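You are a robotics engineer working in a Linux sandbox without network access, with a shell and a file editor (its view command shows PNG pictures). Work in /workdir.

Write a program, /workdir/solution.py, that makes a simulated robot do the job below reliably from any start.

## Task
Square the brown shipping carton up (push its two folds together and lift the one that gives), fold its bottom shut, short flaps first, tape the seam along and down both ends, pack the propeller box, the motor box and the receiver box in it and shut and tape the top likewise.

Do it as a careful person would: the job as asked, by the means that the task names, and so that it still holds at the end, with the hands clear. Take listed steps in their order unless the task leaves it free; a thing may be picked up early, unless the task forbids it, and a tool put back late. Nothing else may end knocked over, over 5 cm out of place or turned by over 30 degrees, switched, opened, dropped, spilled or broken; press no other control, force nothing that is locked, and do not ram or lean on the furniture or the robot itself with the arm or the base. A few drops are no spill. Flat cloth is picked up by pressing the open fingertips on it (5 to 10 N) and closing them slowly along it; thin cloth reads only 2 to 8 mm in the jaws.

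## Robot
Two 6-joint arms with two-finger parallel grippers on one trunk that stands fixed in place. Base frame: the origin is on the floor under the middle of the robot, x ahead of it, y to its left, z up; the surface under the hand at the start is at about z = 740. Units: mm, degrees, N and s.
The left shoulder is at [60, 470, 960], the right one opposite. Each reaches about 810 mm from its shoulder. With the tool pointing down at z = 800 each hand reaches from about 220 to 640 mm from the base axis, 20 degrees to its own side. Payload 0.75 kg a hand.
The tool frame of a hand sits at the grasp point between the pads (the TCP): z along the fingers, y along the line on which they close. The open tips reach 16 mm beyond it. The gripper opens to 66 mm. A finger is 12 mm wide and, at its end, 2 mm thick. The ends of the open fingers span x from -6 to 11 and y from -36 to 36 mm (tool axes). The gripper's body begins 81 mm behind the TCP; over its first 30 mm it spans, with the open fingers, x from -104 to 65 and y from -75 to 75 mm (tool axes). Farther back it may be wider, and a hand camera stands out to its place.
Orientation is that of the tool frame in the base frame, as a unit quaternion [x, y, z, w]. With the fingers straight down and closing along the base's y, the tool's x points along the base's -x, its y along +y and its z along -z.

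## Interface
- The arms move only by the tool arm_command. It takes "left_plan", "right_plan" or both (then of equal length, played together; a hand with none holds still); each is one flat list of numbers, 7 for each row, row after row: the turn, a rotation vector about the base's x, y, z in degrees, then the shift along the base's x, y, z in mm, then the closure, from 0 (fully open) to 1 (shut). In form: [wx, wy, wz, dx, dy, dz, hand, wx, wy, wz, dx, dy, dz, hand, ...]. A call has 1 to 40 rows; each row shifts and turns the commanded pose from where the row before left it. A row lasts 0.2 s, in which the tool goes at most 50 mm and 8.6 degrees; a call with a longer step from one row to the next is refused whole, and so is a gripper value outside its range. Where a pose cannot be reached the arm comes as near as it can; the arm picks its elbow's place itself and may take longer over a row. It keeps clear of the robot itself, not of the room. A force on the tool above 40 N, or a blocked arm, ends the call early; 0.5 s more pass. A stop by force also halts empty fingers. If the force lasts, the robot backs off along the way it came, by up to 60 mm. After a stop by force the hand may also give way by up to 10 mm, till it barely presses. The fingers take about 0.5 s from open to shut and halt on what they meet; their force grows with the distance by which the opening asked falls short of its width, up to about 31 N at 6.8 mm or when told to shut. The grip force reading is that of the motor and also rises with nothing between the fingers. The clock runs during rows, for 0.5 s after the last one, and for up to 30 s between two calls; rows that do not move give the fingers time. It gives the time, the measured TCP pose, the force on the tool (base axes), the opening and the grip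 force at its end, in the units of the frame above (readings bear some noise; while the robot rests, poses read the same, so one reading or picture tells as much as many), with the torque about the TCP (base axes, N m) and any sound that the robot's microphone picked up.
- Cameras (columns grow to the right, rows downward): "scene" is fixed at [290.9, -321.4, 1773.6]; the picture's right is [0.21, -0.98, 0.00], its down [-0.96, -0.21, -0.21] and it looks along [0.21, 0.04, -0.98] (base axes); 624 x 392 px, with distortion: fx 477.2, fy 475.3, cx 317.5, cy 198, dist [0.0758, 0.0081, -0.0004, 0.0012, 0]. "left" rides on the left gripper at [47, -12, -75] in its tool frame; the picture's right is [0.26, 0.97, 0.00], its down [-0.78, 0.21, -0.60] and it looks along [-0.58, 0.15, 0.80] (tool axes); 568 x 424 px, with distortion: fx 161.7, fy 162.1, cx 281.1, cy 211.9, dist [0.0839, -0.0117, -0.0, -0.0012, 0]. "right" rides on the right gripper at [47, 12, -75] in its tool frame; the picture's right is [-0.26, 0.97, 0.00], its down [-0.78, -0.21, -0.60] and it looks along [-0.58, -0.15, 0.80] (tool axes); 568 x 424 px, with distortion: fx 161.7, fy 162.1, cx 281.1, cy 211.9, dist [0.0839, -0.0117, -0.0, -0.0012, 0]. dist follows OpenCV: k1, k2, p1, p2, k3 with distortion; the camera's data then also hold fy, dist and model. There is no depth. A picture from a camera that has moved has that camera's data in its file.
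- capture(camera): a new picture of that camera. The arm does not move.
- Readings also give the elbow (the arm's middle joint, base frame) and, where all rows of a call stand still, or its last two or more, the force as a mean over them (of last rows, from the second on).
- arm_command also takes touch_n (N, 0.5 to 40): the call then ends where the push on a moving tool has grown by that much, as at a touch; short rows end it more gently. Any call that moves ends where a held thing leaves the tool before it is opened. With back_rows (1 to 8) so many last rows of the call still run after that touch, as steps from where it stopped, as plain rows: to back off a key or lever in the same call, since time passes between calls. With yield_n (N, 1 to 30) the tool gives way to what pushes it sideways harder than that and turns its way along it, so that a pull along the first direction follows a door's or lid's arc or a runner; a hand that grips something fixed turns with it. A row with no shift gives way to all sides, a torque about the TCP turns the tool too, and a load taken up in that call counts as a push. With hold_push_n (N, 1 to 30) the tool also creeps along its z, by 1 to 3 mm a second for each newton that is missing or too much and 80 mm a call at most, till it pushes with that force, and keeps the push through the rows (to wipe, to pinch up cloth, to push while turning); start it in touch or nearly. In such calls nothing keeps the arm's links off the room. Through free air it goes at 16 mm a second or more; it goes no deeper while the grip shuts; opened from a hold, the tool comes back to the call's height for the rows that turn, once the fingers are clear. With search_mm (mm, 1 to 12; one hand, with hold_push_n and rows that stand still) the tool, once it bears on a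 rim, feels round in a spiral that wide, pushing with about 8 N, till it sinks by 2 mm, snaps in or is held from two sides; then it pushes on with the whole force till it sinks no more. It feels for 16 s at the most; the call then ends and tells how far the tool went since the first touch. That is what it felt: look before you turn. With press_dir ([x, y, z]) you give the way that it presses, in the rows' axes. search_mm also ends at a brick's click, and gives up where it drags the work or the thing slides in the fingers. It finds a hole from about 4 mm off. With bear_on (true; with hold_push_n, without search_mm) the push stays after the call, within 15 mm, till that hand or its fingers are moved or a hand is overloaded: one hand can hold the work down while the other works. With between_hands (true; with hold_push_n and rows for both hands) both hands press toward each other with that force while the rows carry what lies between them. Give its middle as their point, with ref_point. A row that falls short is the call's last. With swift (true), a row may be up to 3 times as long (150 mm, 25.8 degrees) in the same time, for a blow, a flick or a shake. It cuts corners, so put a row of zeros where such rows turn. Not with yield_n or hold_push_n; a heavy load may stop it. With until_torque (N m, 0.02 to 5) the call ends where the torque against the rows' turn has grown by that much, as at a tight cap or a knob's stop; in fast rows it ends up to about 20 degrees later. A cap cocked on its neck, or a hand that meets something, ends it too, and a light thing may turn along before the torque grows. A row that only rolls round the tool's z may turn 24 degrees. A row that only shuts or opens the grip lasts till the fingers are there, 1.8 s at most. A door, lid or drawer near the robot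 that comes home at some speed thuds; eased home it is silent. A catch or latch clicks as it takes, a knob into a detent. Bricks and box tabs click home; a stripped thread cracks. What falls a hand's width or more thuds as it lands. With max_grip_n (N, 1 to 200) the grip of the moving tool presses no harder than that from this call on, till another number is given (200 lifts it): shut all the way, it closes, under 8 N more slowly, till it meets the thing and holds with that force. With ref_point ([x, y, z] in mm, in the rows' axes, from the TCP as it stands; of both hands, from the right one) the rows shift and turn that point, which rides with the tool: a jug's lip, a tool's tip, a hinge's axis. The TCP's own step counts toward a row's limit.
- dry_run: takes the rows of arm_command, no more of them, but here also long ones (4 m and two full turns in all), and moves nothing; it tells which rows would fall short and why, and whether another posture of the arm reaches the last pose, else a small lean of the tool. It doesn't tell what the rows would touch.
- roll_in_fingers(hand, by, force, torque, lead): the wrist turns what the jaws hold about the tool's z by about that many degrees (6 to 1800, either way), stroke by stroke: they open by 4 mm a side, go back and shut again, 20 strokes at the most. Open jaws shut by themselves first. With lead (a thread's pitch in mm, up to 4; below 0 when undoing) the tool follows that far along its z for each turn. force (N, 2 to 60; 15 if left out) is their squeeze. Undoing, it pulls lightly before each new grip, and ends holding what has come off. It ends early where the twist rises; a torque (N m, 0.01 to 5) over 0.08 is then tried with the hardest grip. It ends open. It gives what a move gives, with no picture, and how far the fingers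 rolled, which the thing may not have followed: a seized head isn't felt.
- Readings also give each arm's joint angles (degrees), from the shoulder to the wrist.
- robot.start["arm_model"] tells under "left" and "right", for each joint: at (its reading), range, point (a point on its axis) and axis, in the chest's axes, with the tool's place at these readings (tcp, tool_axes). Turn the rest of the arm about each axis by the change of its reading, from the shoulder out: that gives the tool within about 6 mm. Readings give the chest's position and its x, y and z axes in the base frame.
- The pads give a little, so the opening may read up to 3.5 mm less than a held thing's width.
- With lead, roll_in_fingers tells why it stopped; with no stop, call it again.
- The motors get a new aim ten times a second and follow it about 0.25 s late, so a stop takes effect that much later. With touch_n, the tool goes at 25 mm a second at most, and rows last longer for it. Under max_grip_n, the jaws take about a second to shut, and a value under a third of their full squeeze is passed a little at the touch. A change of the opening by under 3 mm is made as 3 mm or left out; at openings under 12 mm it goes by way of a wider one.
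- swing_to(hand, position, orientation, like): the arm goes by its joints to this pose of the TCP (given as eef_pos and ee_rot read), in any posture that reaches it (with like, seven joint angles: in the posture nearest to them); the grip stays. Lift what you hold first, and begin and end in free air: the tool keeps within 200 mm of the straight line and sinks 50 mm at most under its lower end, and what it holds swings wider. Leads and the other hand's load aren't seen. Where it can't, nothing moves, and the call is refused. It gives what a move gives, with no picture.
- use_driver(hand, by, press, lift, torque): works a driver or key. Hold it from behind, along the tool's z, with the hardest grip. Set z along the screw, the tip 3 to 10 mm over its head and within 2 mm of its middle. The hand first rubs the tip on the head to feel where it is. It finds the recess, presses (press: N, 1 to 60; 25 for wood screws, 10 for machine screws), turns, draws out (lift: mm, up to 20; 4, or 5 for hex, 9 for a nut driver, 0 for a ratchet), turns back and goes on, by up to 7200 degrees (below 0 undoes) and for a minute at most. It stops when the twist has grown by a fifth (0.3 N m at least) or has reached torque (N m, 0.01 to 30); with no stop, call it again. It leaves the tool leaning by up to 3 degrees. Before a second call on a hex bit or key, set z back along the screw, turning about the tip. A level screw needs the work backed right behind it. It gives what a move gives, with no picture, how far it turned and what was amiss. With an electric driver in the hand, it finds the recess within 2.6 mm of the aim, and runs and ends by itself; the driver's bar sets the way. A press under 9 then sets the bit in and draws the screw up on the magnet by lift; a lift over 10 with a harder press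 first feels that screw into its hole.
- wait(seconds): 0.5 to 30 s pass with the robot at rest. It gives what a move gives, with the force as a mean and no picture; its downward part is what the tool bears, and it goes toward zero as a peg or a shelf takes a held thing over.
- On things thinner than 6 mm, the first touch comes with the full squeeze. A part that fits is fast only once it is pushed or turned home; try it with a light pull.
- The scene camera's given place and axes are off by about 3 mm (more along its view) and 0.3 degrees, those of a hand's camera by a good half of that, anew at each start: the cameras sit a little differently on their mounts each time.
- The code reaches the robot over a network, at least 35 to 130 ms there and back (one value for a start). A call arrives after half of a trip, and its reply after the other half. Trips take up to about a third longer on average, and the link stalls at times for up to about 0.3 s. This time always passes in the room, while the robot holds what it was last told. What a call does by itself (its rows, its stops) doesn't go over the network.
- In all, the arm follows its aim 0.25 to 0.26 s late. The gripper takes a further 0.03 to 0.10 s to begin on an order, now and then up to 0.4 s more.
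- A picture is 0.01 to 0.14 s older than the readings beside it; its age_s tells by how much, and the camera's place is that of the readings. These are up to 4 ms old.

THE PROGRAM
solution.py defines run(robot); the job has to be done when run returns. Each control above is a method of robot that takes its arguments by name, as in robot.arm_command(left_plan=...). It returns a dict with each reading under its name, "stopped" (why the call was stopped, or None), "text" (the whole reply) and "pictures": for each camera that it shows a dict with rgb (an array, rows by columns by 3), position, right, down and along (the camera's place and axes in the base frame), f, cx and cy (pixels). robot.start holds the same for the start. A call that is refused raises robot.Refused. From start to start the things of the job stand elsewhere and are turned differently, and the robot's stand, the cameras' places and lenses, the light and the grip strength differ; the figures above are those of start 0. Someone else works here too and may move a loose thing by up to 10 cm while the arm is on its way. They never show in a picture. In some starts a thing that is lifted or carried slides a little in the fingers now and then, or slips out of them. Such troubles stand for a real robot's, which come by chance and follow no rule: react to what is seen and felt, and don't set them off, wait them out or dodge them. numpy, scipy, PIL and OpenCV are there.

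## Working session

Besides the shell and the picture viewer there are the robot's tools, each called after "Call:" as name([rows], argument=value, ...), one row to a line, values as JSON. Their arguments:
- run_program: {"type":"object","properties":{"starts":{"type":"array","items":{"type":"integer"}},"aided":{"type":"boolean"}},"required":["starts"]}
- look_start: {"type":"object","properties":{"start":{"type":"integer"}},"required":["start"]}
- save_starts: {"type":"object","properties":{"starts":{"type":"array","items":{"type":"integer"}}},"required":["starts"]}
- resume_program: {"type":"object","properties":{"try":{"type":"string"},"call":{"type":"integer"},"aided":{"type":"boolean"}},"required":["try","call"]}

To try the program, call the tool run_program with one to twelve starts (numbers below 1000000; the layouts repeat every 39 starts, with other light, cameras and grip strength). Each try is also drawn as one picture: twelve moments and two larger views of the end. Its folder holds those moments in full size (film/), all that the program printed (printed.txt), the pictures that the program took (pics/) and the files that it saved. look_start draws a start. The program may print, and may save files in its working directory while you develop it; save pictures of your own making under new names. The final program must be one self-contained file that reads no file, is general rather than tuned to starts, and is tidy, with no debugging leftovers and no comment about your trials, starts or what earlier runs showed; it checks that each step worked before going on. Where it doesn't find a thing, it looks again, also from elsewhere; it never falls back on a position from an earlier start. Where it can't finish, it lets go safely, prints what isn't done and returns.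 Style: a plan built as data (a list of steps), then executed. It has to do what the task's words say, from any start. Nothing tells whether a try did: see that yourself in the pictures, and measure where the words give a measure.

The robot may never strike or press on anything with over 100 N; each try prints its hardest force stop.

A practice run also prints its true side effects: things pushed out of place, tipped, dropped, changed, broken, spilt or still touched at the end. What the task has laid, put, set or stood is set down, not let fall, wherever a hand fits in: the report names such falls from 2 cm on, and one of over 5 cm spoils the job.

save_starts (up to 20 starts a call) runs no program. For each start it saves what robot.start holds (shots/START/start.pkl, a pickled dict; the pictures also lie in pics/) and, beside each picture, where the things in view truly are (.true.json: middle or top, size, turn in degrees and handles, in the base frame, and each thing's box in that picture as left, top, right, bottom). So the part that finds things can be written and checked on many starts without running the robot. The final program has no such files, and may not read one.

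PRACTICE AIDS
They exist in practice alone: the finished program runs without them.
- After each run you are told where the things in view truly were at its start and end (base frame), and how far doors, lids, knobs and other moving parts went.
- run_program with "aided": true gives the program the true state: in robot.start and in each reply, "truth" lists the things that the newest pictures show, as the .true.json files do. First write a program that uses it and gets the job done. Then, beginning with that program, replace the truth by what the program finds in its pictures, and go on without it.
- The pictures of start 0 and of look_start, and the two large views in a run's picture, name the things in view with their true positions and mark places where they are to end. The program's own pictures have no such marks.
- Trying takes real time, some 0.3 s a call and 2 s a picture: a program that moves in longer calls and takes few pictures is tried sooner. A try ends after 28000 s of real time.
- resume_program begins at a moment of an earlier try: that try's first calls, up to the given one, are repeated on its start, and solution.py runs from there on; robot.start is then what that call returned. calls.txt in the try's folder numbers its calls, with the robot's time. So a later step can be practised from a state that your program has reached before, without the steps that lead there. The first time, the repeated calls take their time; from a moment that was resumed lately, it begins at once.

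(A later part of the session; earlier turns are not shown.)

```bash
cd /workdir; ls -R runs | head -50; cat runs/003_start3/calls.txt; cut -c1-600 runs/003_start3/printed.txt
```

```text
runs:
003_start3

runs/003_start3:
calls.txt
film
film.png
pics
printed.txt
solution.py

runs/003_start3/film:
00_0s.png
01_0s.png
02_0s.png
03_4s.png
04_4s.png
05_4s.png
06_4s.png
07_4s.png
08_4s.png
09_5s.png
10_5s.png
11_5s.png

runs/003_start3/pics:
000_left.json
000_left.png
000_right.json
000_right.png
000_scene.json
000_scene.png
004_right.json
004_right.png
005_scene.json
005_scene.png
1 1.8 s arm_command
2 2.7 s arm_command
3 4.3 s arm_command
4 4.3 s capture
5 4.4 s capture
6 4.5 s dry_run
7 4.5 s dry_run
/workdir/runs/003_start3 ['.link', 'solution.py', 'printed.txt', 'pics'] True solution.py
['Refused', 'start']
dict_keys(['stopped', 'text', 'time_s', 'left_eef_pos', 'left_ee_rot', 'left_wrist_force', 'left_ft_torque', 'left_width', 'left_finger_force', 'left_joint angles', 'left_elbow', 'right_eef_pos', 'right_ee_rot', 'right_wrist_force', 'right_ft_torque', 'right_width', 'right_finger_force', 'right_joint angles', 'right_elbow', 'chest position', 'chest axes', 'truth', 'pictures', 'arm_model'])
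1.89261794090271 dict_keys(['stopped', 'text', 'time_s', 'left_eef_pos', 'left_ee_rot', 'left_wrist_force', 'left_ft_torque', 'left_width', 'left_finger_force', 'left_joint angles', 'left_elbow', 'right_eef_pos', 'right_ee_rot', 'right_wrist_force', 'right_ft_torque', 'right_width', 'right_finger_force', 'right_joint angles', 'right_elbow', "right joints allow a turn about the tool's z of", 'chest position', 'chest axes', 'truth', 'pictures']) time_s: 1.8
left_eef_pos: [325.9, 135.7, 1019.8]
left_ee_rot: [0.002, 1.0, 0.006, -0.006]
left_wrist_force: [0.5, -0.6, -0.7]
left_ft_torque: [-0.12, -0.06, 0.0]
left_width: 65.9
left_finger_force: 0.1
left_joint angles: [51.5, 14.1, 0.0, 79.1, 0.1, 87.8, 51.2]
left_elbow: [141.9, 367.0, 1236.2]
right_eef_pos: [429.6, -430.9, 924.1]
right_ee_rot: [-0.001, 1.0, 0.001, -0.002]
right_wrist_force: [1.7, 0.3, 4.1]
right_ft_torque: [0.04, 0.26, -0.03]
right_width: 65.9
right_finger_force: 0.2
right_joint angles: [6.0, 7.8, 0.0, 106.9, 0.1, 65.5, 5.8]
right_elbow: [159.1, -460.0, 1249.1]
right joints allow a turn about the tool's z of: [170.0, -180.0]
chest position: [-0.2, 0.1, 959.8]
chest axes: [[1.0, 0.0, 0.0], [0.0, 1.0, 0.0], [0.0, 0.0, 1.0]]
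1.0243093967437744 time_s: 2.7
left_eef_pos: [325.9, 135.7, 1019.8]
left_ee_rot: [0.002, 1.0, 0.006, -0.006]
left_wrist_force: [-0.9, 0.2, -0.4]
left_mean force: [0.04, 0.49, -0.48]
left_ft_torque: [-0.07, -0.07, 0.0]
left_width: 65.9
left_finger_force: 0.1
left_joint angles: [51.5, 14.1, 0.0, 79.1, 0.1, 87.8, 51.2]
left_elbow: [141.9, 367.0, 1236.2]
right_eef_pos: [429.5, -431.0, 923.9]
right_ee_rot: [-0.002, 1.0, 0.001, -0.002]
right_wrist_force: [1.3, 0.4, 3.6]
right_mean force: [0.55, 0.24, 3.64]
right_ft_torque: [-0.03, 0.21, -0.05]
right_width: 65.9
right_finger_force: 0.1
right_joint angles: [6.0, 7.8, 0.0, 106.9, 0.1, 65.5, 5.7]
right_elbow: [159.1, -460.0, 1249.1]
right joints allow a turn about the tool's z of: [170.0, -180.0]
chest position: [-0.2, 0.1, 959.8]
chest axes: [[1.0, 0.0, 0.0], [0.0, 1.0, 0.0], [0.0, 0.0, 1.0]]
1.3896472454071045 time_s: 4.3
left_eef_pos: [325.9, 135.7, 1019.8]
left_ee_rot: [0.002, 1.0, 0.006, -0.006]
left_wrist_force: [-0.2, 0.0, -0.9]
left_ft_torque: [-0.07, -0.07, -0.04]
left_width: 65.9
left_finger_force: 0.1
left_joint angles: [51.5, 14.1, 0.0, 79.1, 0.1, 87.8, 51.2]
left_elbow: [141.9, 367.0, 1236.2]
right_eef_pos: [430.2, -431.0, 824.4]
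right_ee_rot: [-0.003, 1.0, 0.001, -0.001]
right_wrist_force: [2.6, 0.5, 4.7]
right_ft_torque: [-0.02, 0.22, -0.01]
right_width: 65.9
right_finger_force: 0.1
right_joint angles: [6.0, 18.3, 0.0, 114.0, 0.1, 47.9, 5.5]
right_elbow: [210.0, -453.9, 1226.1]
right joints allow a turn about the tool's z of: [170.0, -180.0]
chest position: [-0.2, 0.1, 959.8]
chest axes: [[1.0, 0.0, 0.0], [0.0, 1.0, 0.0], [0.0, 0.0, 1.0]]
1.3050169944763184 taken dict_keys(['right'])
{'stopped': None, 'text': 'right hand would fall short: row 1 (row 1: joint 2 at its end (1 is at the shoulder); short by 270.0 mm and 0.0 degrees; no clear posture reaches the last pose from here)', 'right hand would fall short': 'row 1 (row 1: joint 2 at its end (1 is at the shoulder); short by 270.0 mm and 0.0 degrees; no clear posture reaches the last pose from here)', 'truth': [{'name': 'brown shipping carton', 'centre': [435.0, -105.0, 742.0], 'size': [240.0, 101.0, 4.0], 'yaw': -90.0, 'tilt': 0, 'foot_top_z': [740.0, 743.0]}, {'name': 'propeller box', 'centre': [366.0, 231.0, 757.0], 's
{'stopped': None, 'text': "right hand would fall short: row 1 (row 1: the arm would meet the robot's body; short by 67.0 mm and 0.0 degrees; no clear posture reaches the last pose from here)", 'right hand would fall short': "row 1 (row 1: the arm would meet the robot's body; short by 67.0 mm and 0.0 degrees; no clear posture reaches the last pose from here)", 'truth': [{'name': 'brown shipping carton', 'centre': [435.0, -105.0, 742.0], 'size': [240.0, 101.0, 4.0], 'yaw': -90.0, 'tilt': 0, 'foot_top_z': [740.0, 743.0]}, {'name': 'propeller box', 'centre': [366.0, 231.0, 757.0], 'size': [140.0, 
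```

View /workdir/runs/003_start3/film.png

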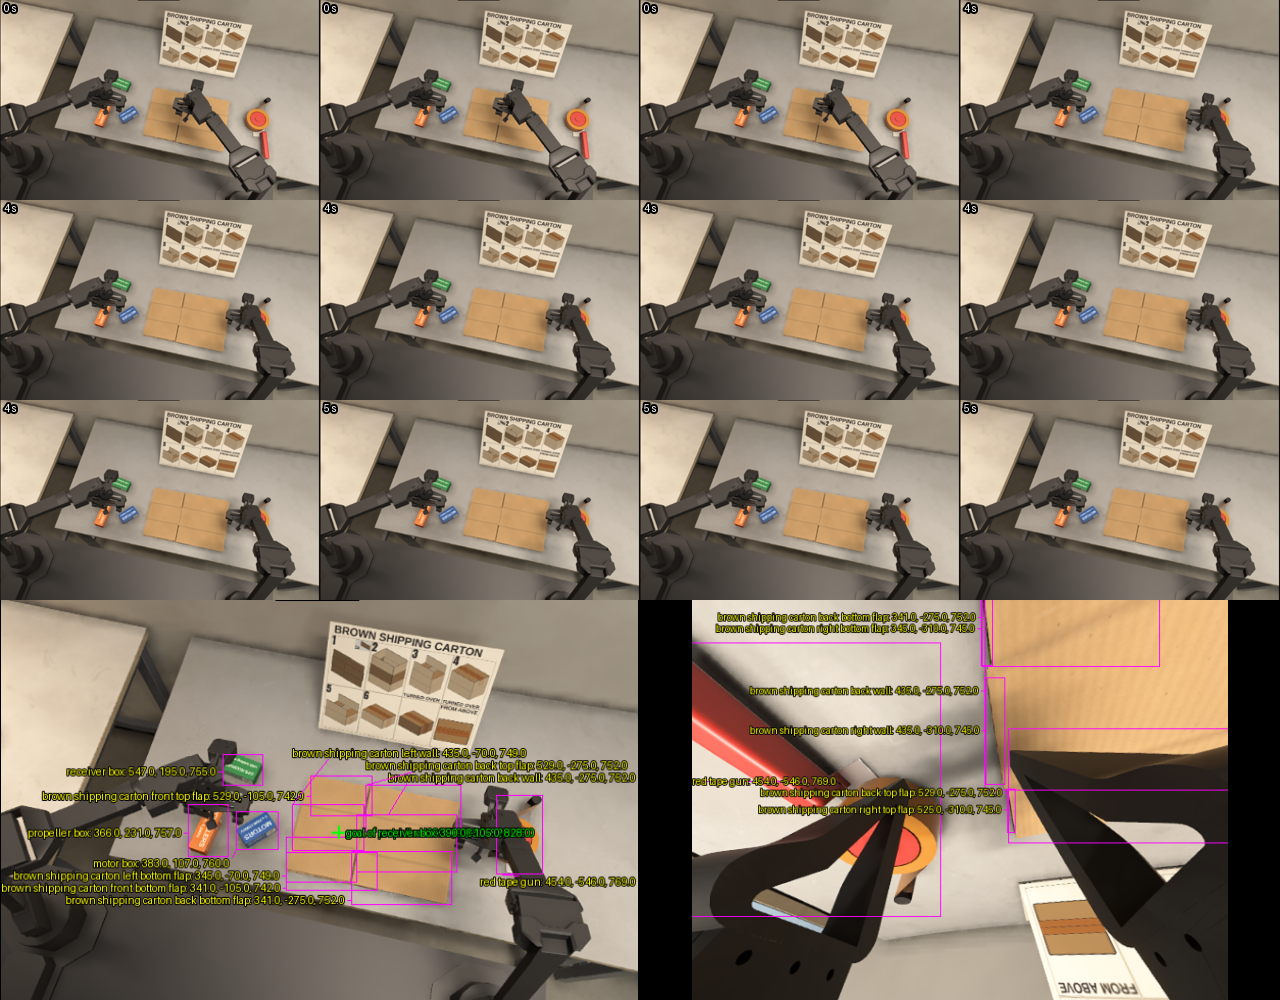

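```bash
cd /workdir; mkdir -p dev; cat > dev/lib.py <<'EOF'
import json, math, pickle
import numpy as np, cv2
from scipy.spatial.transform import Rotation as Rot
np.set_printoptions(precision=1, suppress=True, linewidth=160)
A=np.array
X,Y,Z=np.eye(3)
TABLE=740.
def unit(v):
    v=np.asarray(v,float); return v/np.linalg.norm(v)
def rot(axis,deg): return Rot.from_rotvec(unit(axis)*math.radians(deg)).as_matrix()
def rz(d): return rot(Z,d)
DOWN=A([[-1.,0,0],[0,1,0],[0,0,-1]])
def frame(z,y=None,x=None):
    z=unit(z)
    if y is not None:
        y=np.asarray(y,float); y=unit(y-z*(y@z)); x=np.cross(y,z)
    else:
        x=np.asarray(x,float); x=unit(x-z*(x@z)); y=np.cross(z,x)
    return np.column_stack([x,y,z])
def rotvec(R): return np.degrees(Rot.from_matrix(R).as_rotvec())
SH={'left':A([60,470,960.]),'right':A([60,-470,960.])}
UP=math.hypot(59.5,300); UPA=math.degrees(math.atan2(59.5,300)); FORE=300.; HAND=199.8
def ik(hand,p,R,flip=False):
    """joint angles q1,q2,q4,q5,q6,q7 (right-arm signs); None when out of reach"""
    w=p-HAND*R[:,2]-SH[hand]
    q1=math.degrees(math.atan2(w[1],w[0])); r=math.hypot(w[0],w[1]); d=np.linalg.norm(w)
    if d>UP+FORE-1: return None
    a=math.degrees(math.acos((UP**2+d*d-FORE**2)/(2*UP*d)))
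    e=math.degrees(math.acos((UP**2+FORE**2-d*d)/(2*UP*FORE)))
    q2=math.degrees(math.atan2(r,w[2]))-a-UPA
    q4=180-e+UPA
    F=rz(q1)@rot(Y,q2+q4)   # forearm along its z
    M=F.T@R
    q6=math.degrees(math.acos(np.clip(M[2,2],-1,1))); q5=math.degrees(math.atan2(M[1,2],M[0,2]))
    if flip: q6=-q6; q5=(q5+360)%360-180
    N=(rz(q5)@rot(Y,q6)).T@M
    q7=math.degrees(math.atan2(N[1,0],N[0,0]))
    return A([q1,q2,q4,q5,q6,q7])
def project(pic,P):
    P=np.asarray(P,float); sh=P.shape[:-1]; d=P.reshape(-1,3)-pic['position']
    z=d@pic['along']; x=d@pic['right']/z; y=d@pic['down']/z
    k1,k2,p1,p2,k3=pic['dist']; r2=x*x+y*y; k=1+k1*r2+k2*r2**2+k3*r2**3
    u=x*k+2*p1*x*y+p2*(r2+2*x*x); v=y*k+p1*(r2+2*y*y)+2*p2*x*y
    return np.stack([u*pic['f']+pic['cx'],v*pic['fy']+pic['cy']],-1).reshape(sh+(2,))
def rays(pic,uv):
    uv=np.asarray(uv,float).reshape(-1,1,2)
    K=A([[pic['f'],0,pic['cx']],[0,pic['fy'],pic['cy']],[0,0,1]])
    n=cv2.undistortPointsIter(uv,K,np.asarray(pic['dist'],float),None,None,(3,50,1e-9)).reshape(-1,2)
    d=n[:,:1]*pic['right']+n[:,1:]*pic['down']+pic['along']
    return d/np.linalg.norm(d,axis=1,keepdims=True)
def onplane(pic,uv,z):
    d=rays(pic,uv); return pic['position']+d*((z-pic['position'][2])/d[:,2])[:,None]
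def loadpic(path):
    path=path.replace('.png','')
    d=json.load(open(path+'.json'))
    for k in ('position','right','down','along','dist'): d[k]=A(d[k],float)
    d['rgb']=cv2.imread(path+'.png')[:,:,::-1].copy(); return d
class Bot:
    def __init__(s,robot,cmd=None):
        s.robot=robot; s.r=robot.start; s.truth={}
        s.cmd={h:s.pose(h) for h in SH}
        s.grip={h:(0. if s.r[h+'_width']>60 else 1.) for h in SH}
        s.note(s.r)
    def note(s,r):
        for t in r.get('truth',[]) or []: s.truth[t['name'].replace('brown shipping carton','c').strip()]=t
    def pose(s,h): return A(s.r[h+'_eef_pos'],float),Rot.from_quat(s.r[h+'_ee_rot']).as_matrix()
    def sync(s,*hs):
        for h in hs or SH: s.cmd[h]=s.pose(h)
    def pic(s,c):
        r=s.robot.capture(camera=c); s.note(r); return r['pictures'][c]
    def show(s,tag='',hs=SH):
        out=f"[{s.r['time_s']:.1f}] {tag} {s.r['stopped'] or ''}"
        for h in hs:
            p,R=s.pose(h); e=p-s.cmd[h][0]
            out+=f"\n    {h[0]} p{p} e{e} er{rotvec(R@s.cmd[h][1].T)} F{A(s.r.get(h+'_mean force',s.r[h+'_wrist_force']))} T{np.round(A(s.r[h+'_ft_torque'])*1000).astype(int)} w{s.r[h+'_width']} g{s.r[h+'_finger_force']}"
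        for k in s.r:
            if 'sound' in k or 'heard' in k: out+=f'\n    {k}: {s.r[k]}'
        print(out)
    def move(s,left=None,right=None,v=30.,w=8.,hold=0,tag='',**kw):
        """left/right: list of waypoints (p,R,grip), None = unchanged; equal lengths"""
        plans={h:(p if isinstance(p,list) else [p]) for h,p in (('left',left),('right',right)) if p is not None}
        n=max(len(p) for p in plans.values()); rows={h:[] for h in plans}
        for i in range(n):
            seg={}; k=1
            for h,pl in plans.items():
                wp=tuple(pl[min(i,len(pl)-1)])+(None,None)
                p0,R0=s.cmd[h]; p=p0 if wp[0] is None else A(wp[0],float); R=R0 if wp[1] is None else wp[1]
                if wp[2] is not None: s.grip[h]=wp[2]
                seg[h]=(rotvec(R@R0.T),p-p0); s.cmd[h]=(p,R)
                k=max(k,math.ceil(np.linalg.norm(p-p0)/v-1e-6),math.ceil(np.linalg.norm(seg[h][0])/w-1e-6))
            for h in plans: rows[h]+=[list(seg[h][0]/k)+list(seg[h][1]/k)+[s.grip[h]]]*k
        for h in plans: rows[h]+=[[0]*6+[s.grip[h]]]*hold
        N=len(rows[h])
        for i in range(0,N,40):
            s.r=s.robot.arm_command(**{h+'_plan':[float(x) for r in rows[h][i:i+40] for x in r] for h in plans},**kw); s.note(s.r)
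            if s.r['stopped']: break
        if tag is not None: s.show(tag,plans)
        if s.r['stopped']: s.sync(*plans)
        return s.r
    def swing(s,h,p,R,like=None):
        kw={} if like is None else {'like':like}
        s.r=s.robot.swing_to(hand=h,position=[float(x) for x in p],orientation=[float(x) for x in Rot.from_matrix(R).as_quat()],**kw)
        s.cmd[h]=(A(p,float),R); s.show('swing',[h]); return s.r
    def wait(s,t):
        s.r=s.robot.wait(seconds=t); s.note(s.r); return s.r
    def angles(s):
        return {k[2:]:t['now'] for k,t in s.truth.items() if 'now' in t}
EOF
cat > dev/mont.py <<'EOF'
import sys,cv2,numpy as np,glob
# mont.py out cols scale files...
out,cols,sc=sys.argv[1],int(sys.argv[2]),float(sys.argv[3]); fs=sys.argv[4:]
ims=[]
for f in fs:
    im=cv2.imread(f); c=np.zeros((424,624,3),np.uint8); im=im[:424,:624]; c[:im.shape[0],:im.shape[1]]=im
    c=cv2.resize(c,None,fx=sc,fy=sc,interpolation=cv2.INTER_CUBIC if sc>1 else cv2.INTER_AREA)
    cv2.putText(c,f.split('/')[-1][:-4],(4,16),0,0.55,(0,255,255),2); ims.append(c)
while len(ims)%cols: ims.append(ims[0]*0)
cv2.imwrite(out,np.vstack([np.hstack(ims[i:i+cols]) for i in range(0,len(ims),cols)]))
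EOF
cat > solution.py <<'EOF'
import sys; sys.path.insert(0,'/workdir/dev')
from lib import *
def look(target,direction,dist,up):
    # right camera
    a=unit(direction); r=unit(np.cross(a,up)); d=np.cross(a,r)
    Cc=np.column_stack([unit([-0.26,0.97,0]),unit([-0.78,-0.21,-0.6]),unit([-0.58,-0.15,0.8])])
    R=np.column_stack([r,d,a])@np.linalg.inv(Cc); u,_,vt=np.linalg.svd(R); R=u@vt
    return A(target)-a*dist-R@A([47,12,-75.]),R
def run(robot):
    b=Bot(robot); b.show('start')
    for h in SH: print(ik(h,*b.pose(h)), b.r[h+'_joint angles'])
    b.move(right=([470,-540,900],DOWN)); b.pic('right'); b.pic('scene')
    b.move(right=([560,-540,850],DOWN)); b.pic('right')
    b.move(right=([620,-540,840],DOWN)); b.pic('right')
    b.move(right=([640,-520,840],rot(Y,20)@DOWN)); b.pic('right')
    b.move(right=([600,-440,840],rz(-90)@DOWN)); b.pic('right')
    b.move(right=([600,-440,770],rz(-90)@DOWN)); b.pic('right')
    b.move(right=([600,-440,860],rz(-90)@DOWN)); 
    b.move(right=([590,-580,860],rz(0)@DOWN)); 
    b.move(right=([590,-600,840],rz(90)@DOWN)); b.pic('right')
    b.move(right=([590,-600,770],rz(90)@DOWN)); b.pic('right')
    b.move(right=([590,-600,860],rz(90)@DOWN)); 
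    b.move(right=([420,-660,860],rz(90)@DOWN)); b.pic('right')
    b.move(right=([420,-660,780],rz(90)@DOWN)); b.pic('right')
    b.move(right=([420,-660,900],rz(0)@DOWN))
    b.move(right=([580,-200,900],rot(Y,-25)@DOWN)); b.pic('right'); b.pic('scene')
    for h in SH: print(ik(h,*b.pose(h)), b.r[h+'_joint angles'])
EOF
```

```text
(no output)
```

Call:
run_program(starts=[3])

```text
start 3: the program ran to its end; ended at 31 s after 28 calls; force stops 0; side effects: none; picture: runs/004_start3/film.png
truly, at the start (base frame, mm): brown shipping carton middle [435.0, -105.0, 742.0], turned -90.0 degrees; propeller box middle [366.0, 231.0, 757.0], turned 173.0 degrees; brown shipping carton inside top [390.0, -105.0, 828.0], turned -90.0 degrees; motor box middle [383.0, 107.0, 760.0], turned 136.0 degrees; receiver box middle [547.0, 195.0, 755.0], turned 80.0 degrees; brown shipping carton back bottom flap middle [341.0, -275.0, 752.0], turned to 0.0 degrees (shut 90.0, open 0.0); brown shipping carton back wall middle [435.0, -275.0, 752.0], turned to 178.0 degrees (shut 90.0, open 0.0); brown shipping carton front bottom flap middle [341.0, -105.0, 742.0], turned to 0.0 degrees (shut 90.0, open 0.0); brown shipping carton left bottom flap middle [345.0, -70.0, 749.0], turned to 0.0 degrees (shut 90.0, open 0.0); brown shipping carton left wall middle [435.0, -70.0, 749.0], turned to 2.0 degrees (shut 90.0, open 0.0); brown shipping carton back top flap middle [529.0, -275.0, 752.0], turned to 0.0 degrees (shut 90.0, open 0.0); brown shipping carton front top flap middle [529.0, -105.0, 742.0], turned to 0.0 degrees (shut 90.0, open 0.0); brown shipping carton left top flap middle [525.0, -70.0, 749.0], turned to 0.0 degrees (shut 90.0, open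 0.0); red tape gun middle [454.0, -546.0, 769.0], turned 10.0 degrees
truly, at the end (base frame, mm): brown shipping carton middle [435.0, -105.0, 742.0], turned -90.0 degrees; propeller box middle [366.0, 231.0, 757.0], turned 173.0 degrees; brown shipping carton inside top [390.0, -105.0, 828.0], turned -90.0 degrees; motor box middle [383.0, 107.0, 760.0], turned 136.0 degrees; receiver box middle [547.0, 195.0, 755.0], turned 80.0 degrees; brown shipping carton back top flap middle [529.0, -275.0, 752.0], turned to 0.0 degrees (shut 90.0, open 0.0); brown shipping carton front top flap middle [529.0, -105.0, 742.0], turned to 0.0 degrees (shut 90.0, open 0.0); brown shipping carton back wall middle [435.0, -275.0, 752.0], turned to 178.0 degrees (shut 90.0, open 0.0); brown shipping carton left top flap middle [525.0, -70.0, 749.0], turned to 0.0 degrees (shut 90.0, open 0.0); brown shipping carton left wall middle [435.0, -70.0, 749.0], turned to 2.0 degrees (shut 90.0, open 0.0); leaflet middle [814.0, -190.0, 873.0], turned -90.0 degrees; brown shipping carton back bottom flap middle [341.0, -275.0, 752.0], turned to 0.0 degrees (shut 90.0, open 0.0); brown shipping carton front bottom flap middle [341.0, -105.0, 742.0], turned to 0.0 degrees (shut 90.0, open 0.0); brown shipping carton left bottom flap middle [345.0, -70.0, 749.0], turned to 0.0 degrees (shut 90.0, open 0.0); red tape gun middle [454.0, -546.0, 769.0], turned 10.0 degrees
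truly, parts that move: brown shipping carton back bottom flap turns from 90 (shut) to 0 (open) degrees: 0 at the start, 0 to 0 on the way, 0 at the end; brown shipping carton back wall turns from 90 (shut) to 0 (open) degrees: 178 at the start, 178 to 178 on the way, 178 at the end; brown shipping carton front bottom flap turns from 90 (shut) to 0 (open) degrees: 0 at the start, 0 to 0 on the way, 0 at the end; brown shipping carton left bottom flap turns from 90 (shut) to 0 (open) degrees: 0 at the start, 0 to 0 on the way, 0 at the end; brown shipping carton left wall turns from 90 (shut) to 0 (open) degrees: 2 at the start, 2 to 2 on the way, 2 at the end; brown shipping carton back top flap turns from 90 (shut) to 0 (open) degrees: 0 at the start, 0 to 0 on the way, 0 at the end; brown shipping carton front top flap turns from 90 (shut) to 0 (open) degrees: 0 at the start, 0 to 0 on the way, 0 at the end; brown shipping carton left top flap turns from 90 (shut) to 0 (open) degrees: 0 at the start, 0 to 0 on the way, 0 at the end
[0.0] start 
    l p[ 325.9  135.8 1019.8] e[0. 0. 0.] er[0. 0. 0.] F[-0.8  0.7 -0.7] T[  0 -30  20] w65.9 g0.1
    r p[ 369.7 -192.3  977.8] e[0. 0. 0.] er[0. 0. 0.] F[0.  0.2 0. ] T[ 30 -20  20] w65.9 g0.0
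[-51.4  14.1  79.1  -0.1  87.7 -51.2] [51.5, 14.1, 0.0, 79.1, 0.1, 87.8, 51.2]
[41.9 12.9 88.9 -0.  79.  41.6] [41.9, 13.0, 0.0, 88.8, 0.0, 79.1, 41.6]
[3.2]  
    r p[ 464.6 -538.   900.9] e[-5.4  2.   0.9] er[ 0.9  0.6 -0.1] F[-7.5  1.7  0.8] T[  0 290  20] w65.9 g0.2
[4.7]  
    r p[ 554.5 -539.3  849.4] e[-5.5  0.7 -0.6] er[ 0.9  0.2 -0.1] F[-12.4   1.2  -0.1] T[  10 -230  -40] w65.9 g0.2
[6.0]  
    r p[ 615.8 -539.4  838.1] e[-4.2  0.6 -1.9] er[ 0.9  0.2 -0.1] F[-16.5   2.2   0.2] T[   0 -270    0] w65.9 g0.1
[7.1]  
    r p[ 628.4 -530.5  845.9] e[-11.6 -10.5   5.9] er[  0.6 -12.   -0.3] F[-15.1   1.3   3.8] T[  80 -200   30] w65.9 g0.1
[10.1]  
    r p[ 585.9 -450.   827.3] e[-14.1 -10.  -12.7] er[-12.1   1.4   0.2] F[15.8  2.  -4.3] T[  80 -250   30] w65.9 g0.1
[11.3]  
    r p[ 587.7 -450.2  773.9] e[-12.3 -10.2   3.9] er[-12.1   0.2  -0. ] F[1.8 0.2 3.7] T[ 20 260 -50] w65.9 g0.1
[12.6]  
    r p[ 582.1 -451.6  843.5] e[-17.9 -11.6 -16.5] er[-12.6   2.2   0.1] F[ 1.  -0.2 -6.6] T[ -40 -240  100] w65.9 g0.1
[15.5]  
    r p[ 573.6 -588.7  852. ] e[-16.4  -8.7  -8. ] er[  0.8 -10.2  -0.3] F[-4.5  2.5 -2.2] T[-110 -210   20] w65.9 g0.1
[18.5]  
    r p[ 576.2 -608.   839.1] e[-13.8  -8.   -0.9] er[12.2  1.8 -0.3] F[-15.7   5.8   1.1] T[ -60 -260  -70] w65.9 g0.1
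[19.7]  
    r p[ 578.4 -609.9  773.2] e[-11.6  -9.9   3.2] er[11.9  1.5  0. ] F[1.4 0.2 2.3] T[ 20 240  60] w65.9 g0.2
[20.9]  
    r p[ 573.2 -607.4  841.5] e[-16.8  -7.4 -18.5] er[12.8  3.4 -0.2] F[ 0.7  0.  -5. ] T[ -20 -200  -30] w65.9 g0.0
[22.9]  
    r p[ 407.2 -667.9  855. ] e[-12.8  -7.9  -5. ] er[12.9  2.4 -0.4] F[ 9.7 -6.1 -2.2] T[200 170 -30] w65.9 g0.0
[24.1]  
    r p[ 408.7 -669.3  786.4] e[-11.3  -9.3   6.4] er[12.   1.3 -0.1] F[ 1.8 -1.7  3. ] T[ 80 200  70] w65.9 g0.1
[27.2]  
    r p[ 408.4 -671.   896.6] e[-11.6 -11.   -3.4] er[  1.5 -11.   -0.1] F[ 7.  -5.2 -2.1] T[ -40 -140  -40] w65.9 g0.0
[31.1]  
    r p[ 564.1 -211.   897.2] e[-15.9 -11.   -2.8] er[  0.3 -10.7   0.3] F[-7.6 -6.2  0. ] T[210 -80  70] w65.9 g0.0
[-51.5  14.2  79.   -0.   87.9 -51.3] [51.5, 14.2, 0.0, 79.1, 0.1, 87.8, 51.2]
[ 33.6  28.9  87.7 -32.1  36.7  54.9] [33.6, 28.9, 0.0, 87.8, -32.3, 36.6, 55.0]
```

```bash
cd /workdir; ls runs/004_start3/pics; python3 dev/mont.py v/a.png 3 1 $(ls runs/004_start3/pics/0*_right.png | tail -n +2)
```

```text
000_left.json
000_left.png
000_right.json
000_right.png
000_scene.json
000_scene.png
002_right.json
002_right.png
003_scene.json
003_scene.png
005_right.json
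005_right.png
007_right.json
007_right.png
009_right.json
009_right.png
012_right.json
012_right.png
014_right.json
014_right.png
019_right.json
019_right.png
021_right.json
021_right.png
025_right.json
025_right.png
027_right.json
027_right.png
031_right.json
031_right.png
032_scene.json
032_scene.png
```

View /workdir/v/a.png

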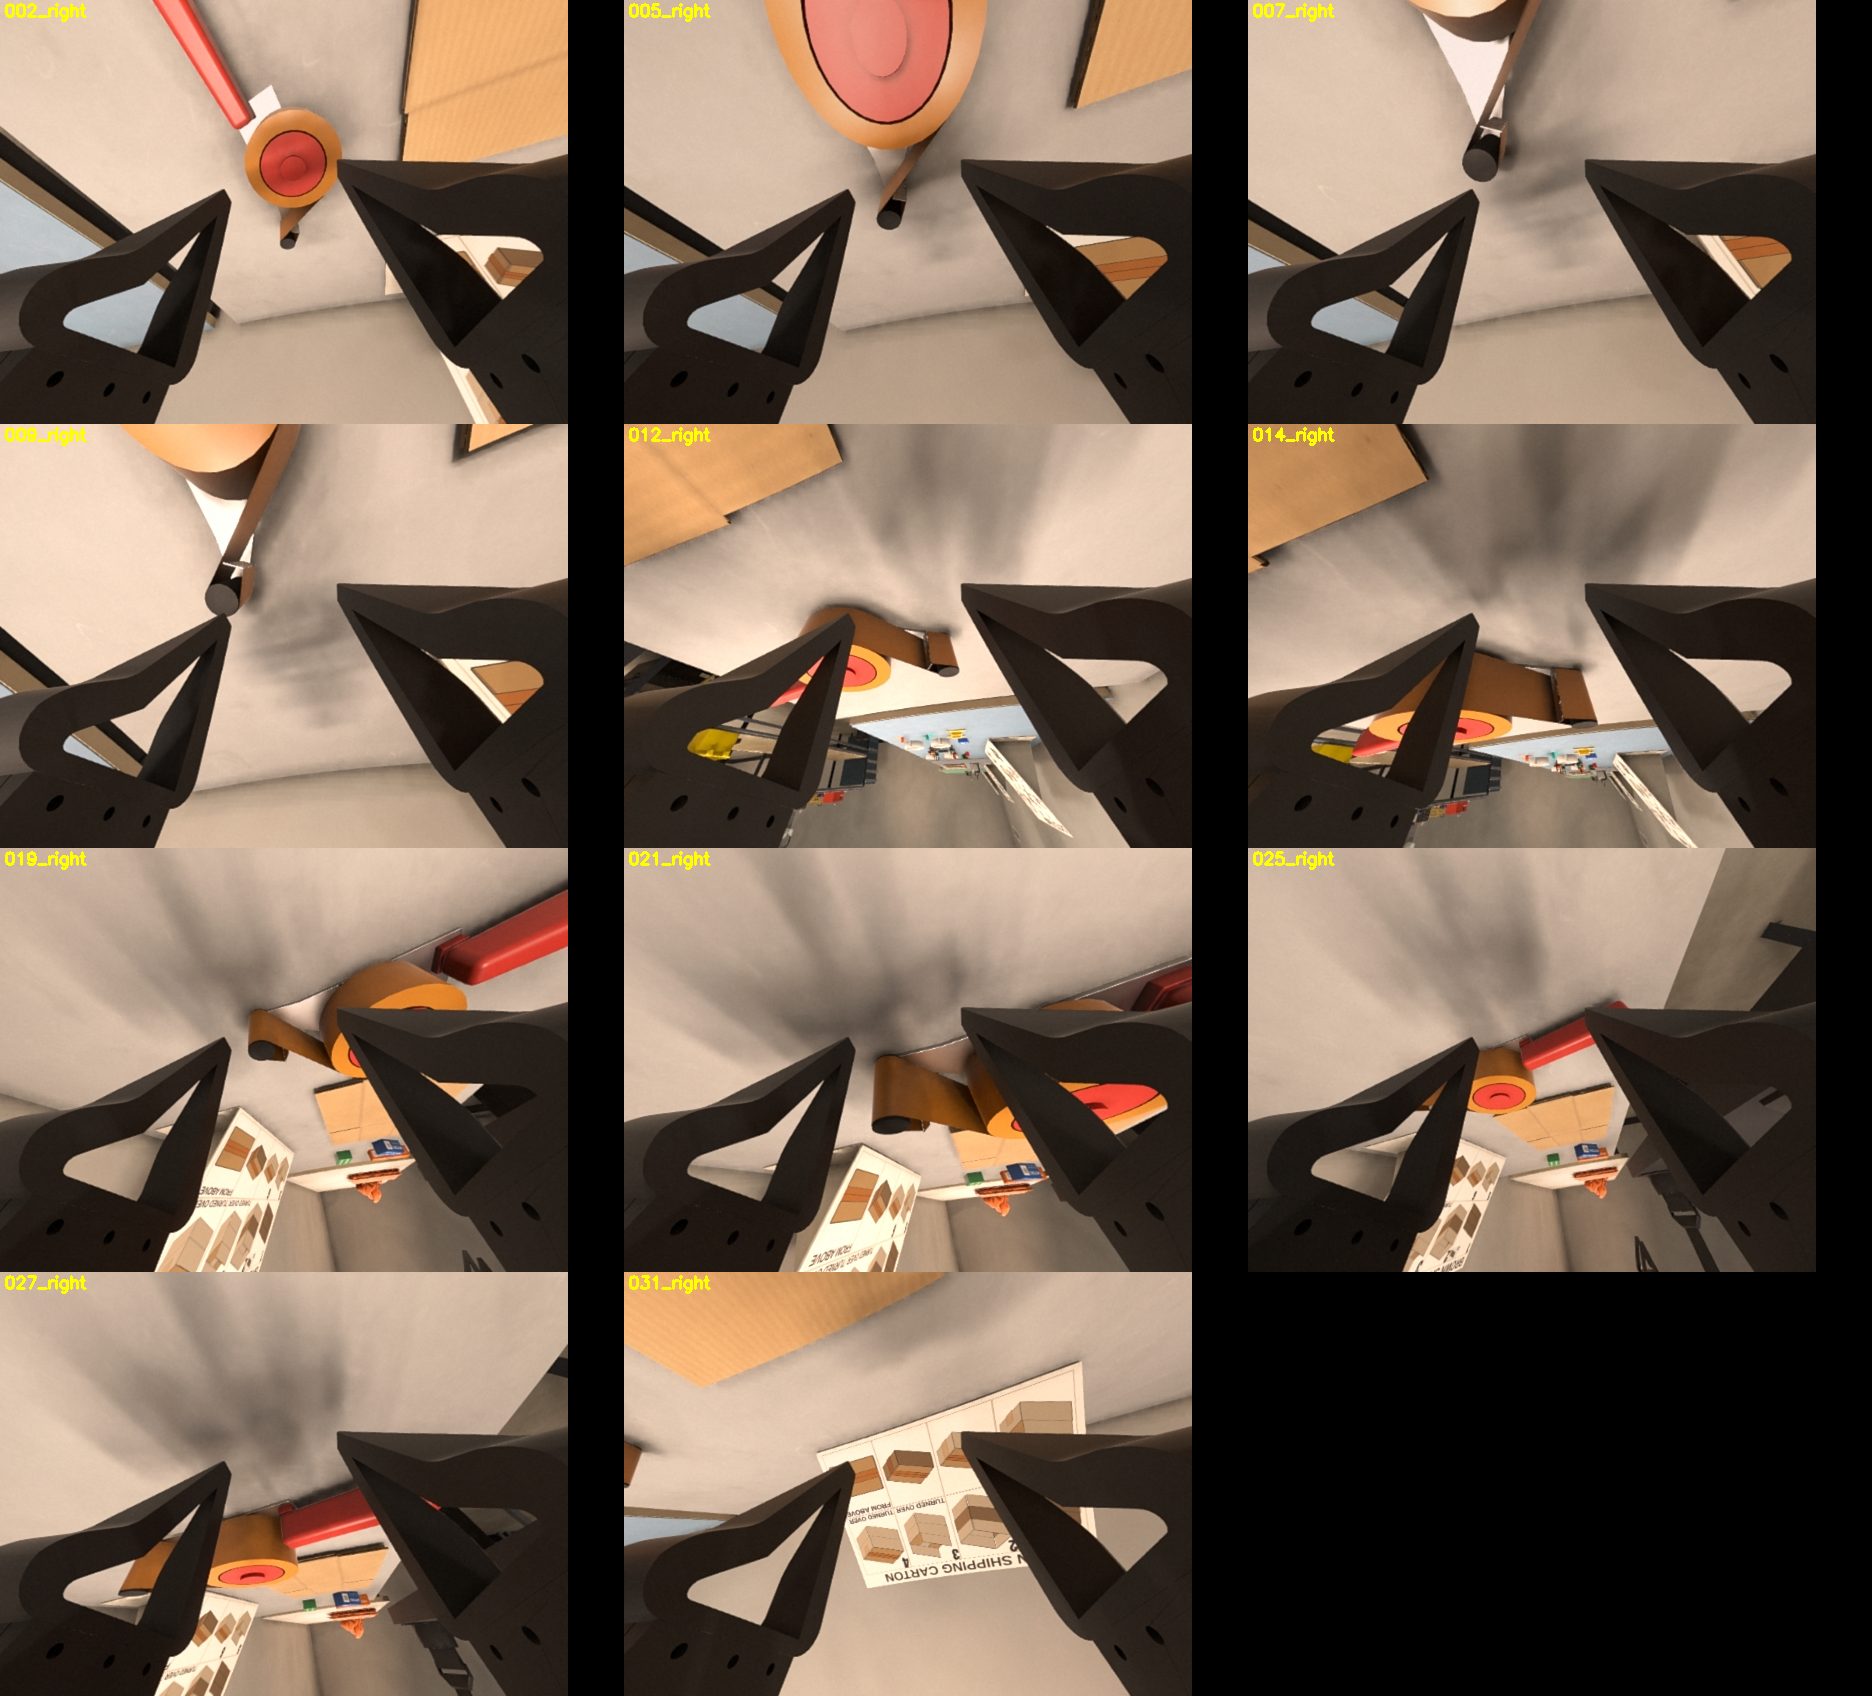

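```bash
cd /workdir; cat > dev/crop.py <<'EOF'
import sys,cv2,numpy as np
# crop.py out cols size  file:x,y,r ...
out,cols,S=sys.argv[1],int(sys.argv[2]),int(sys.argv[3]); ims=[]
for a in sys.argv[4:]:
    f,c=a.split(':'); x,y,r=map(int,c.split(',')); im=cv2.imread(f)
    k=S/(2*r); M=np.array([[k,0,-(x-r)*k],[0,k,-(y-r)*k]]); c=cv2.warpAffine(im,M,(S,S),flags=cv2.INTER_CUBIC)
    st=10 if r<=60 else 20 if r<=120 else 50
    for t in range((x-r)//st*st+st,x+r,st): cv2.putText(c,str(t),(int((t-x+r)*k)-10,S-8),0,0.35,(255,0,255),1); cv2.line(c,(int((t-x+r)*k),S-6),(int((t-x+r)*k),S),(255,0,255))
    for t in range((y-r)//st*st+st,y+r,st): cv2.putText(c,str(t),(8,int((t-y+r)*k)+4),0,0.35,(255,0,255),1); cv2.line(c,(0,int((t-y+r)*k)),(6,int((t-y+r)*k)),(255,0,255))
    cv2.putText(c,f.split('/')[-1][:-4],(40,16),0,0.55,(0,255,255),2); ims.append(c)
while len(ims)%cols: ims.append(ims[0]*0)
cv2.imwrite(out,np.vstack([np.hstack(ims[i:i+cols]) for i in range(0,len(ims),cols)]))
EOF
P=runs/004_start3/pics; python3 dev/crop.py v/a.png 3 500 $P/007_right.png:240,125,65 $P/009_right.png:230,135,65 $P/014_right.png:305,270,50 $P/021_right.png:290,245,60 $P/019_right.png:460,130,70 $P/012_right.png:300,220,45
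python3 - <<'EOF'
import sys; sys.path.insert(0,'dev')
from lib import *
# orthophoto of gun in gun frame from several pictures
def ortho(pic,c,yaw,z,x0=-170,x1=170,y0=-80,y1=80,k=3):
    xs=np.arange(x0,x1,1/k); ys=np.arange(y1,y0,-1/k); gx,gy=np.meshgrid(xs,ys)
    P=np.stack([gx,gy,gx*0],-1)@rz(yaw).T+[c[0],c[1],z]
    uv=project(pic,P).astype(np.float32); im=cv2.remap(pic['rgb'][:,:,::-1].copy(),uv[...,0],uv[...,1],cv2.INTER_CUBIC)
    for x in range(x0//20*20+20,x1,20): cv2.line(im,((x-x0)*k,0),((x-x0)*k,8),(255,0,0)); cv2.putText(im,str(x),((x-x0)*k-10,20),0,.4,(255,0,0))
    for y in range(y0//20*20+20,y1,20): cv2.line(im,(0,(y1-y)*k),(8,(y1-y)*k),(255,0,0)); cv2.putText(im,str(y),(10,(y1-y)*k+4),0,.4,(255,0,0))
    return im
p=loadpic('runs/004_start3/pics/002_right'); q=loadpic('runs/004_start3/pics/009_right')
s=loadpic('shots/14/pics/000_scene'); s2=loadpic('shots/9/pics/000_scene')
cv2.imwrite('v/b.png',np.vstack([np.hstack([ortho(p,(454,-546),10,795),ortho(q,(454,-546),10,795,x0=0)]),np.hstack([ortho(s2,(404,-546),10,790),ortho(s,(354,-646),10,795,x0=0)])]))
EOF
```

```text
(no output)
```

View /workdir/v/a.png

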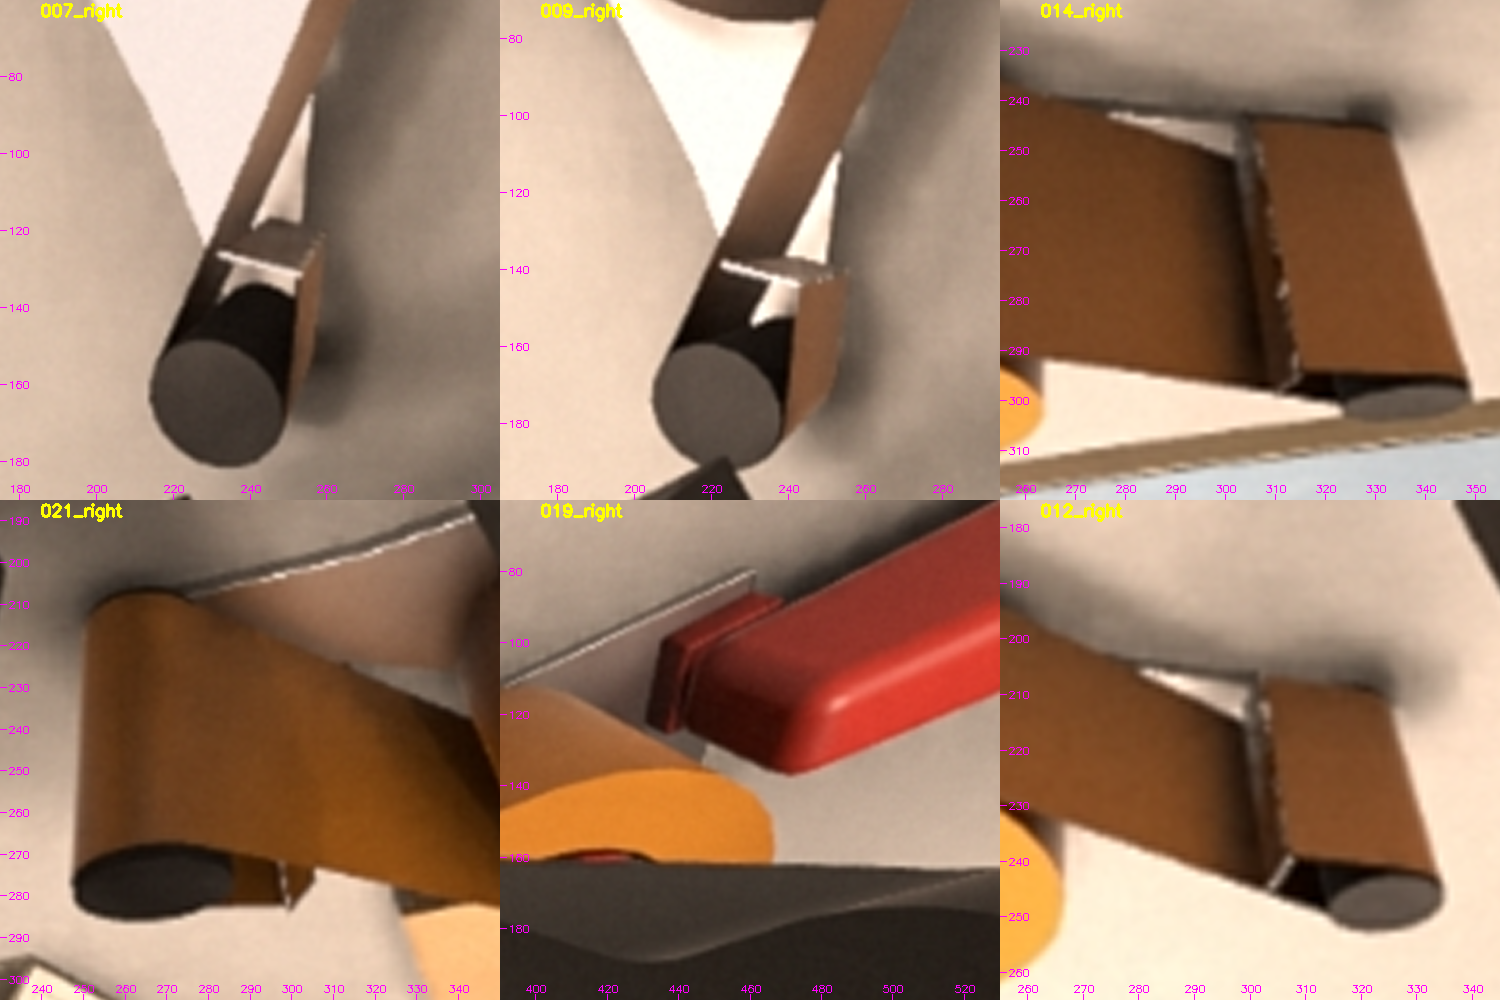

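View /workdir/v/b.png

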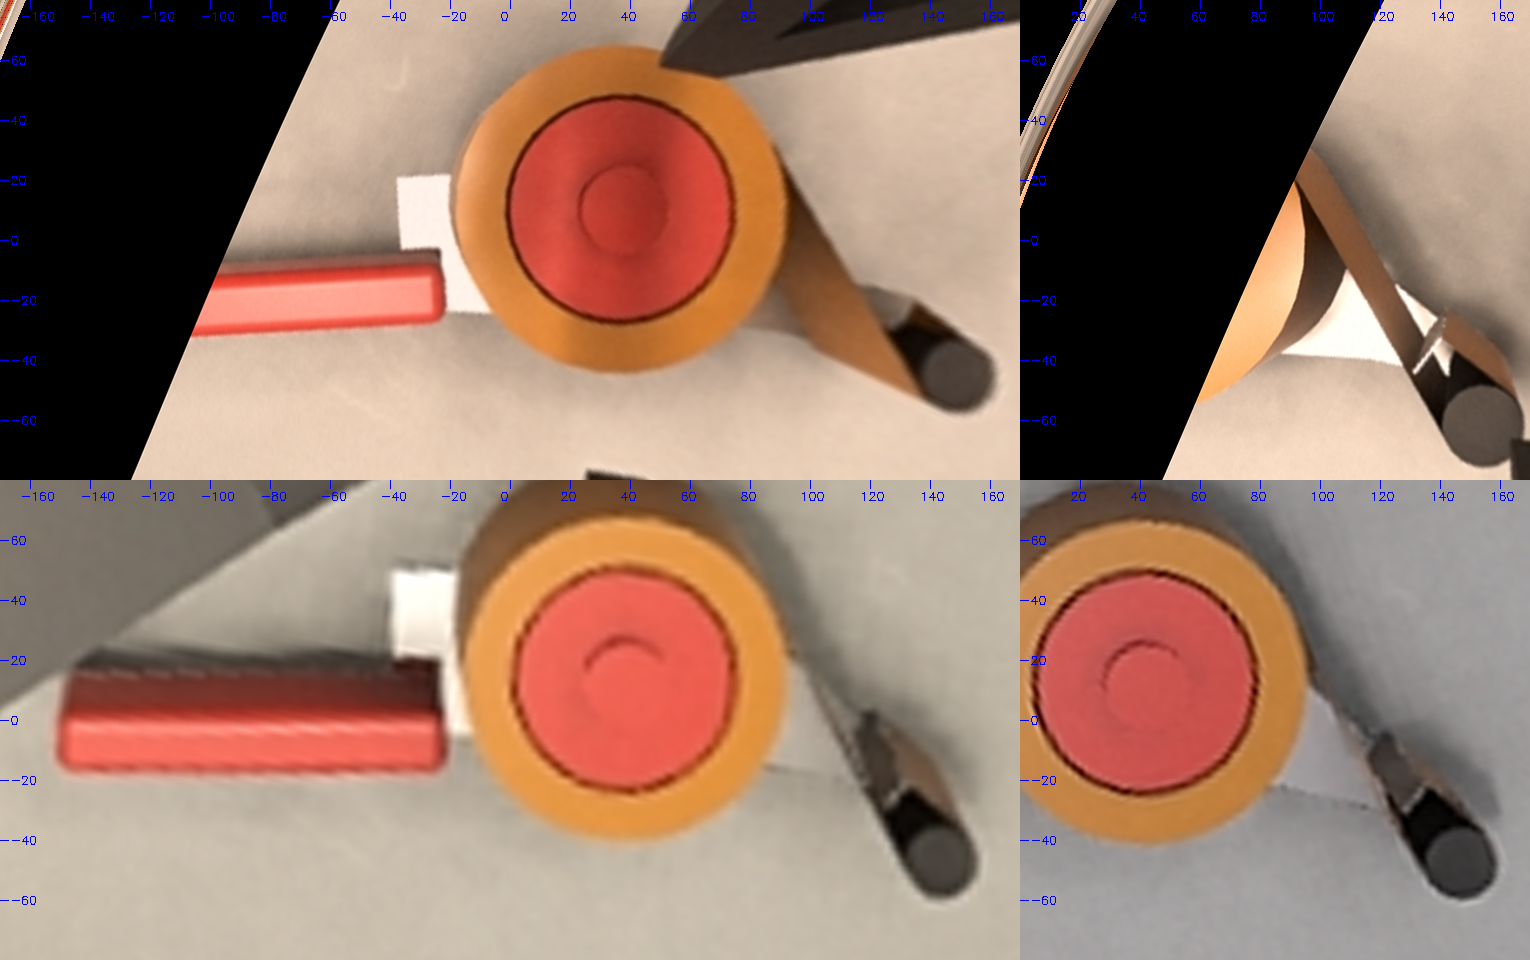

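```bash
cd /workdir; cat > solution.py <<'EOF'
import sys; sys.path.insert(0,'/workdir/dev')
from lib import *
def run(robot):
    b=Bot(robot)
    # left hand horizontal pointing -y, seen from the scene camera and the right hand camera
    b.move(right=([400,-300,1100],DOWN))
    R1=frame([0.5,-0.866,0],x=[0,0,-1])
    b.move(left=([350,-20,1250],R1)); print(b.r['text']); b.pic('scene')
    b.move(left=(None,None,1),hold=4); b.pic('scene'); b.pic('left')
    R2=frame([0.5,-0.866,0],y=[0,0,1])
    b.move(left=(None,R2)); b.pic('scene')
    b.move(left=(None,R1))
    b.move(left=([350,100,1000],DOWN))
    # squaring
    RL=frame([0.1,-0.35,-0.93],y=[1,0,0]); RR=frame([0.0,0.45,-0.89],y=[-1,0,0])
    print(ik('left',A([445,30,760]),RL),ik('right',A([435,-410,760]),RR))
    b.move(left=([445,45,800],RL,0.6),right=([435,-425,800],RR,0.6)); b.pic('left'); b.pic('right'); b.pic('scene')
    b.move(left=([445,45,735],),v=4,touch_n=6); b.move(right=([435,-425,735],),v=4,touch_n=6)
    b.wait(1); b.show('wait'); b.pic('left'); b.pic('right');
EOF
```

```text
(no output)
```

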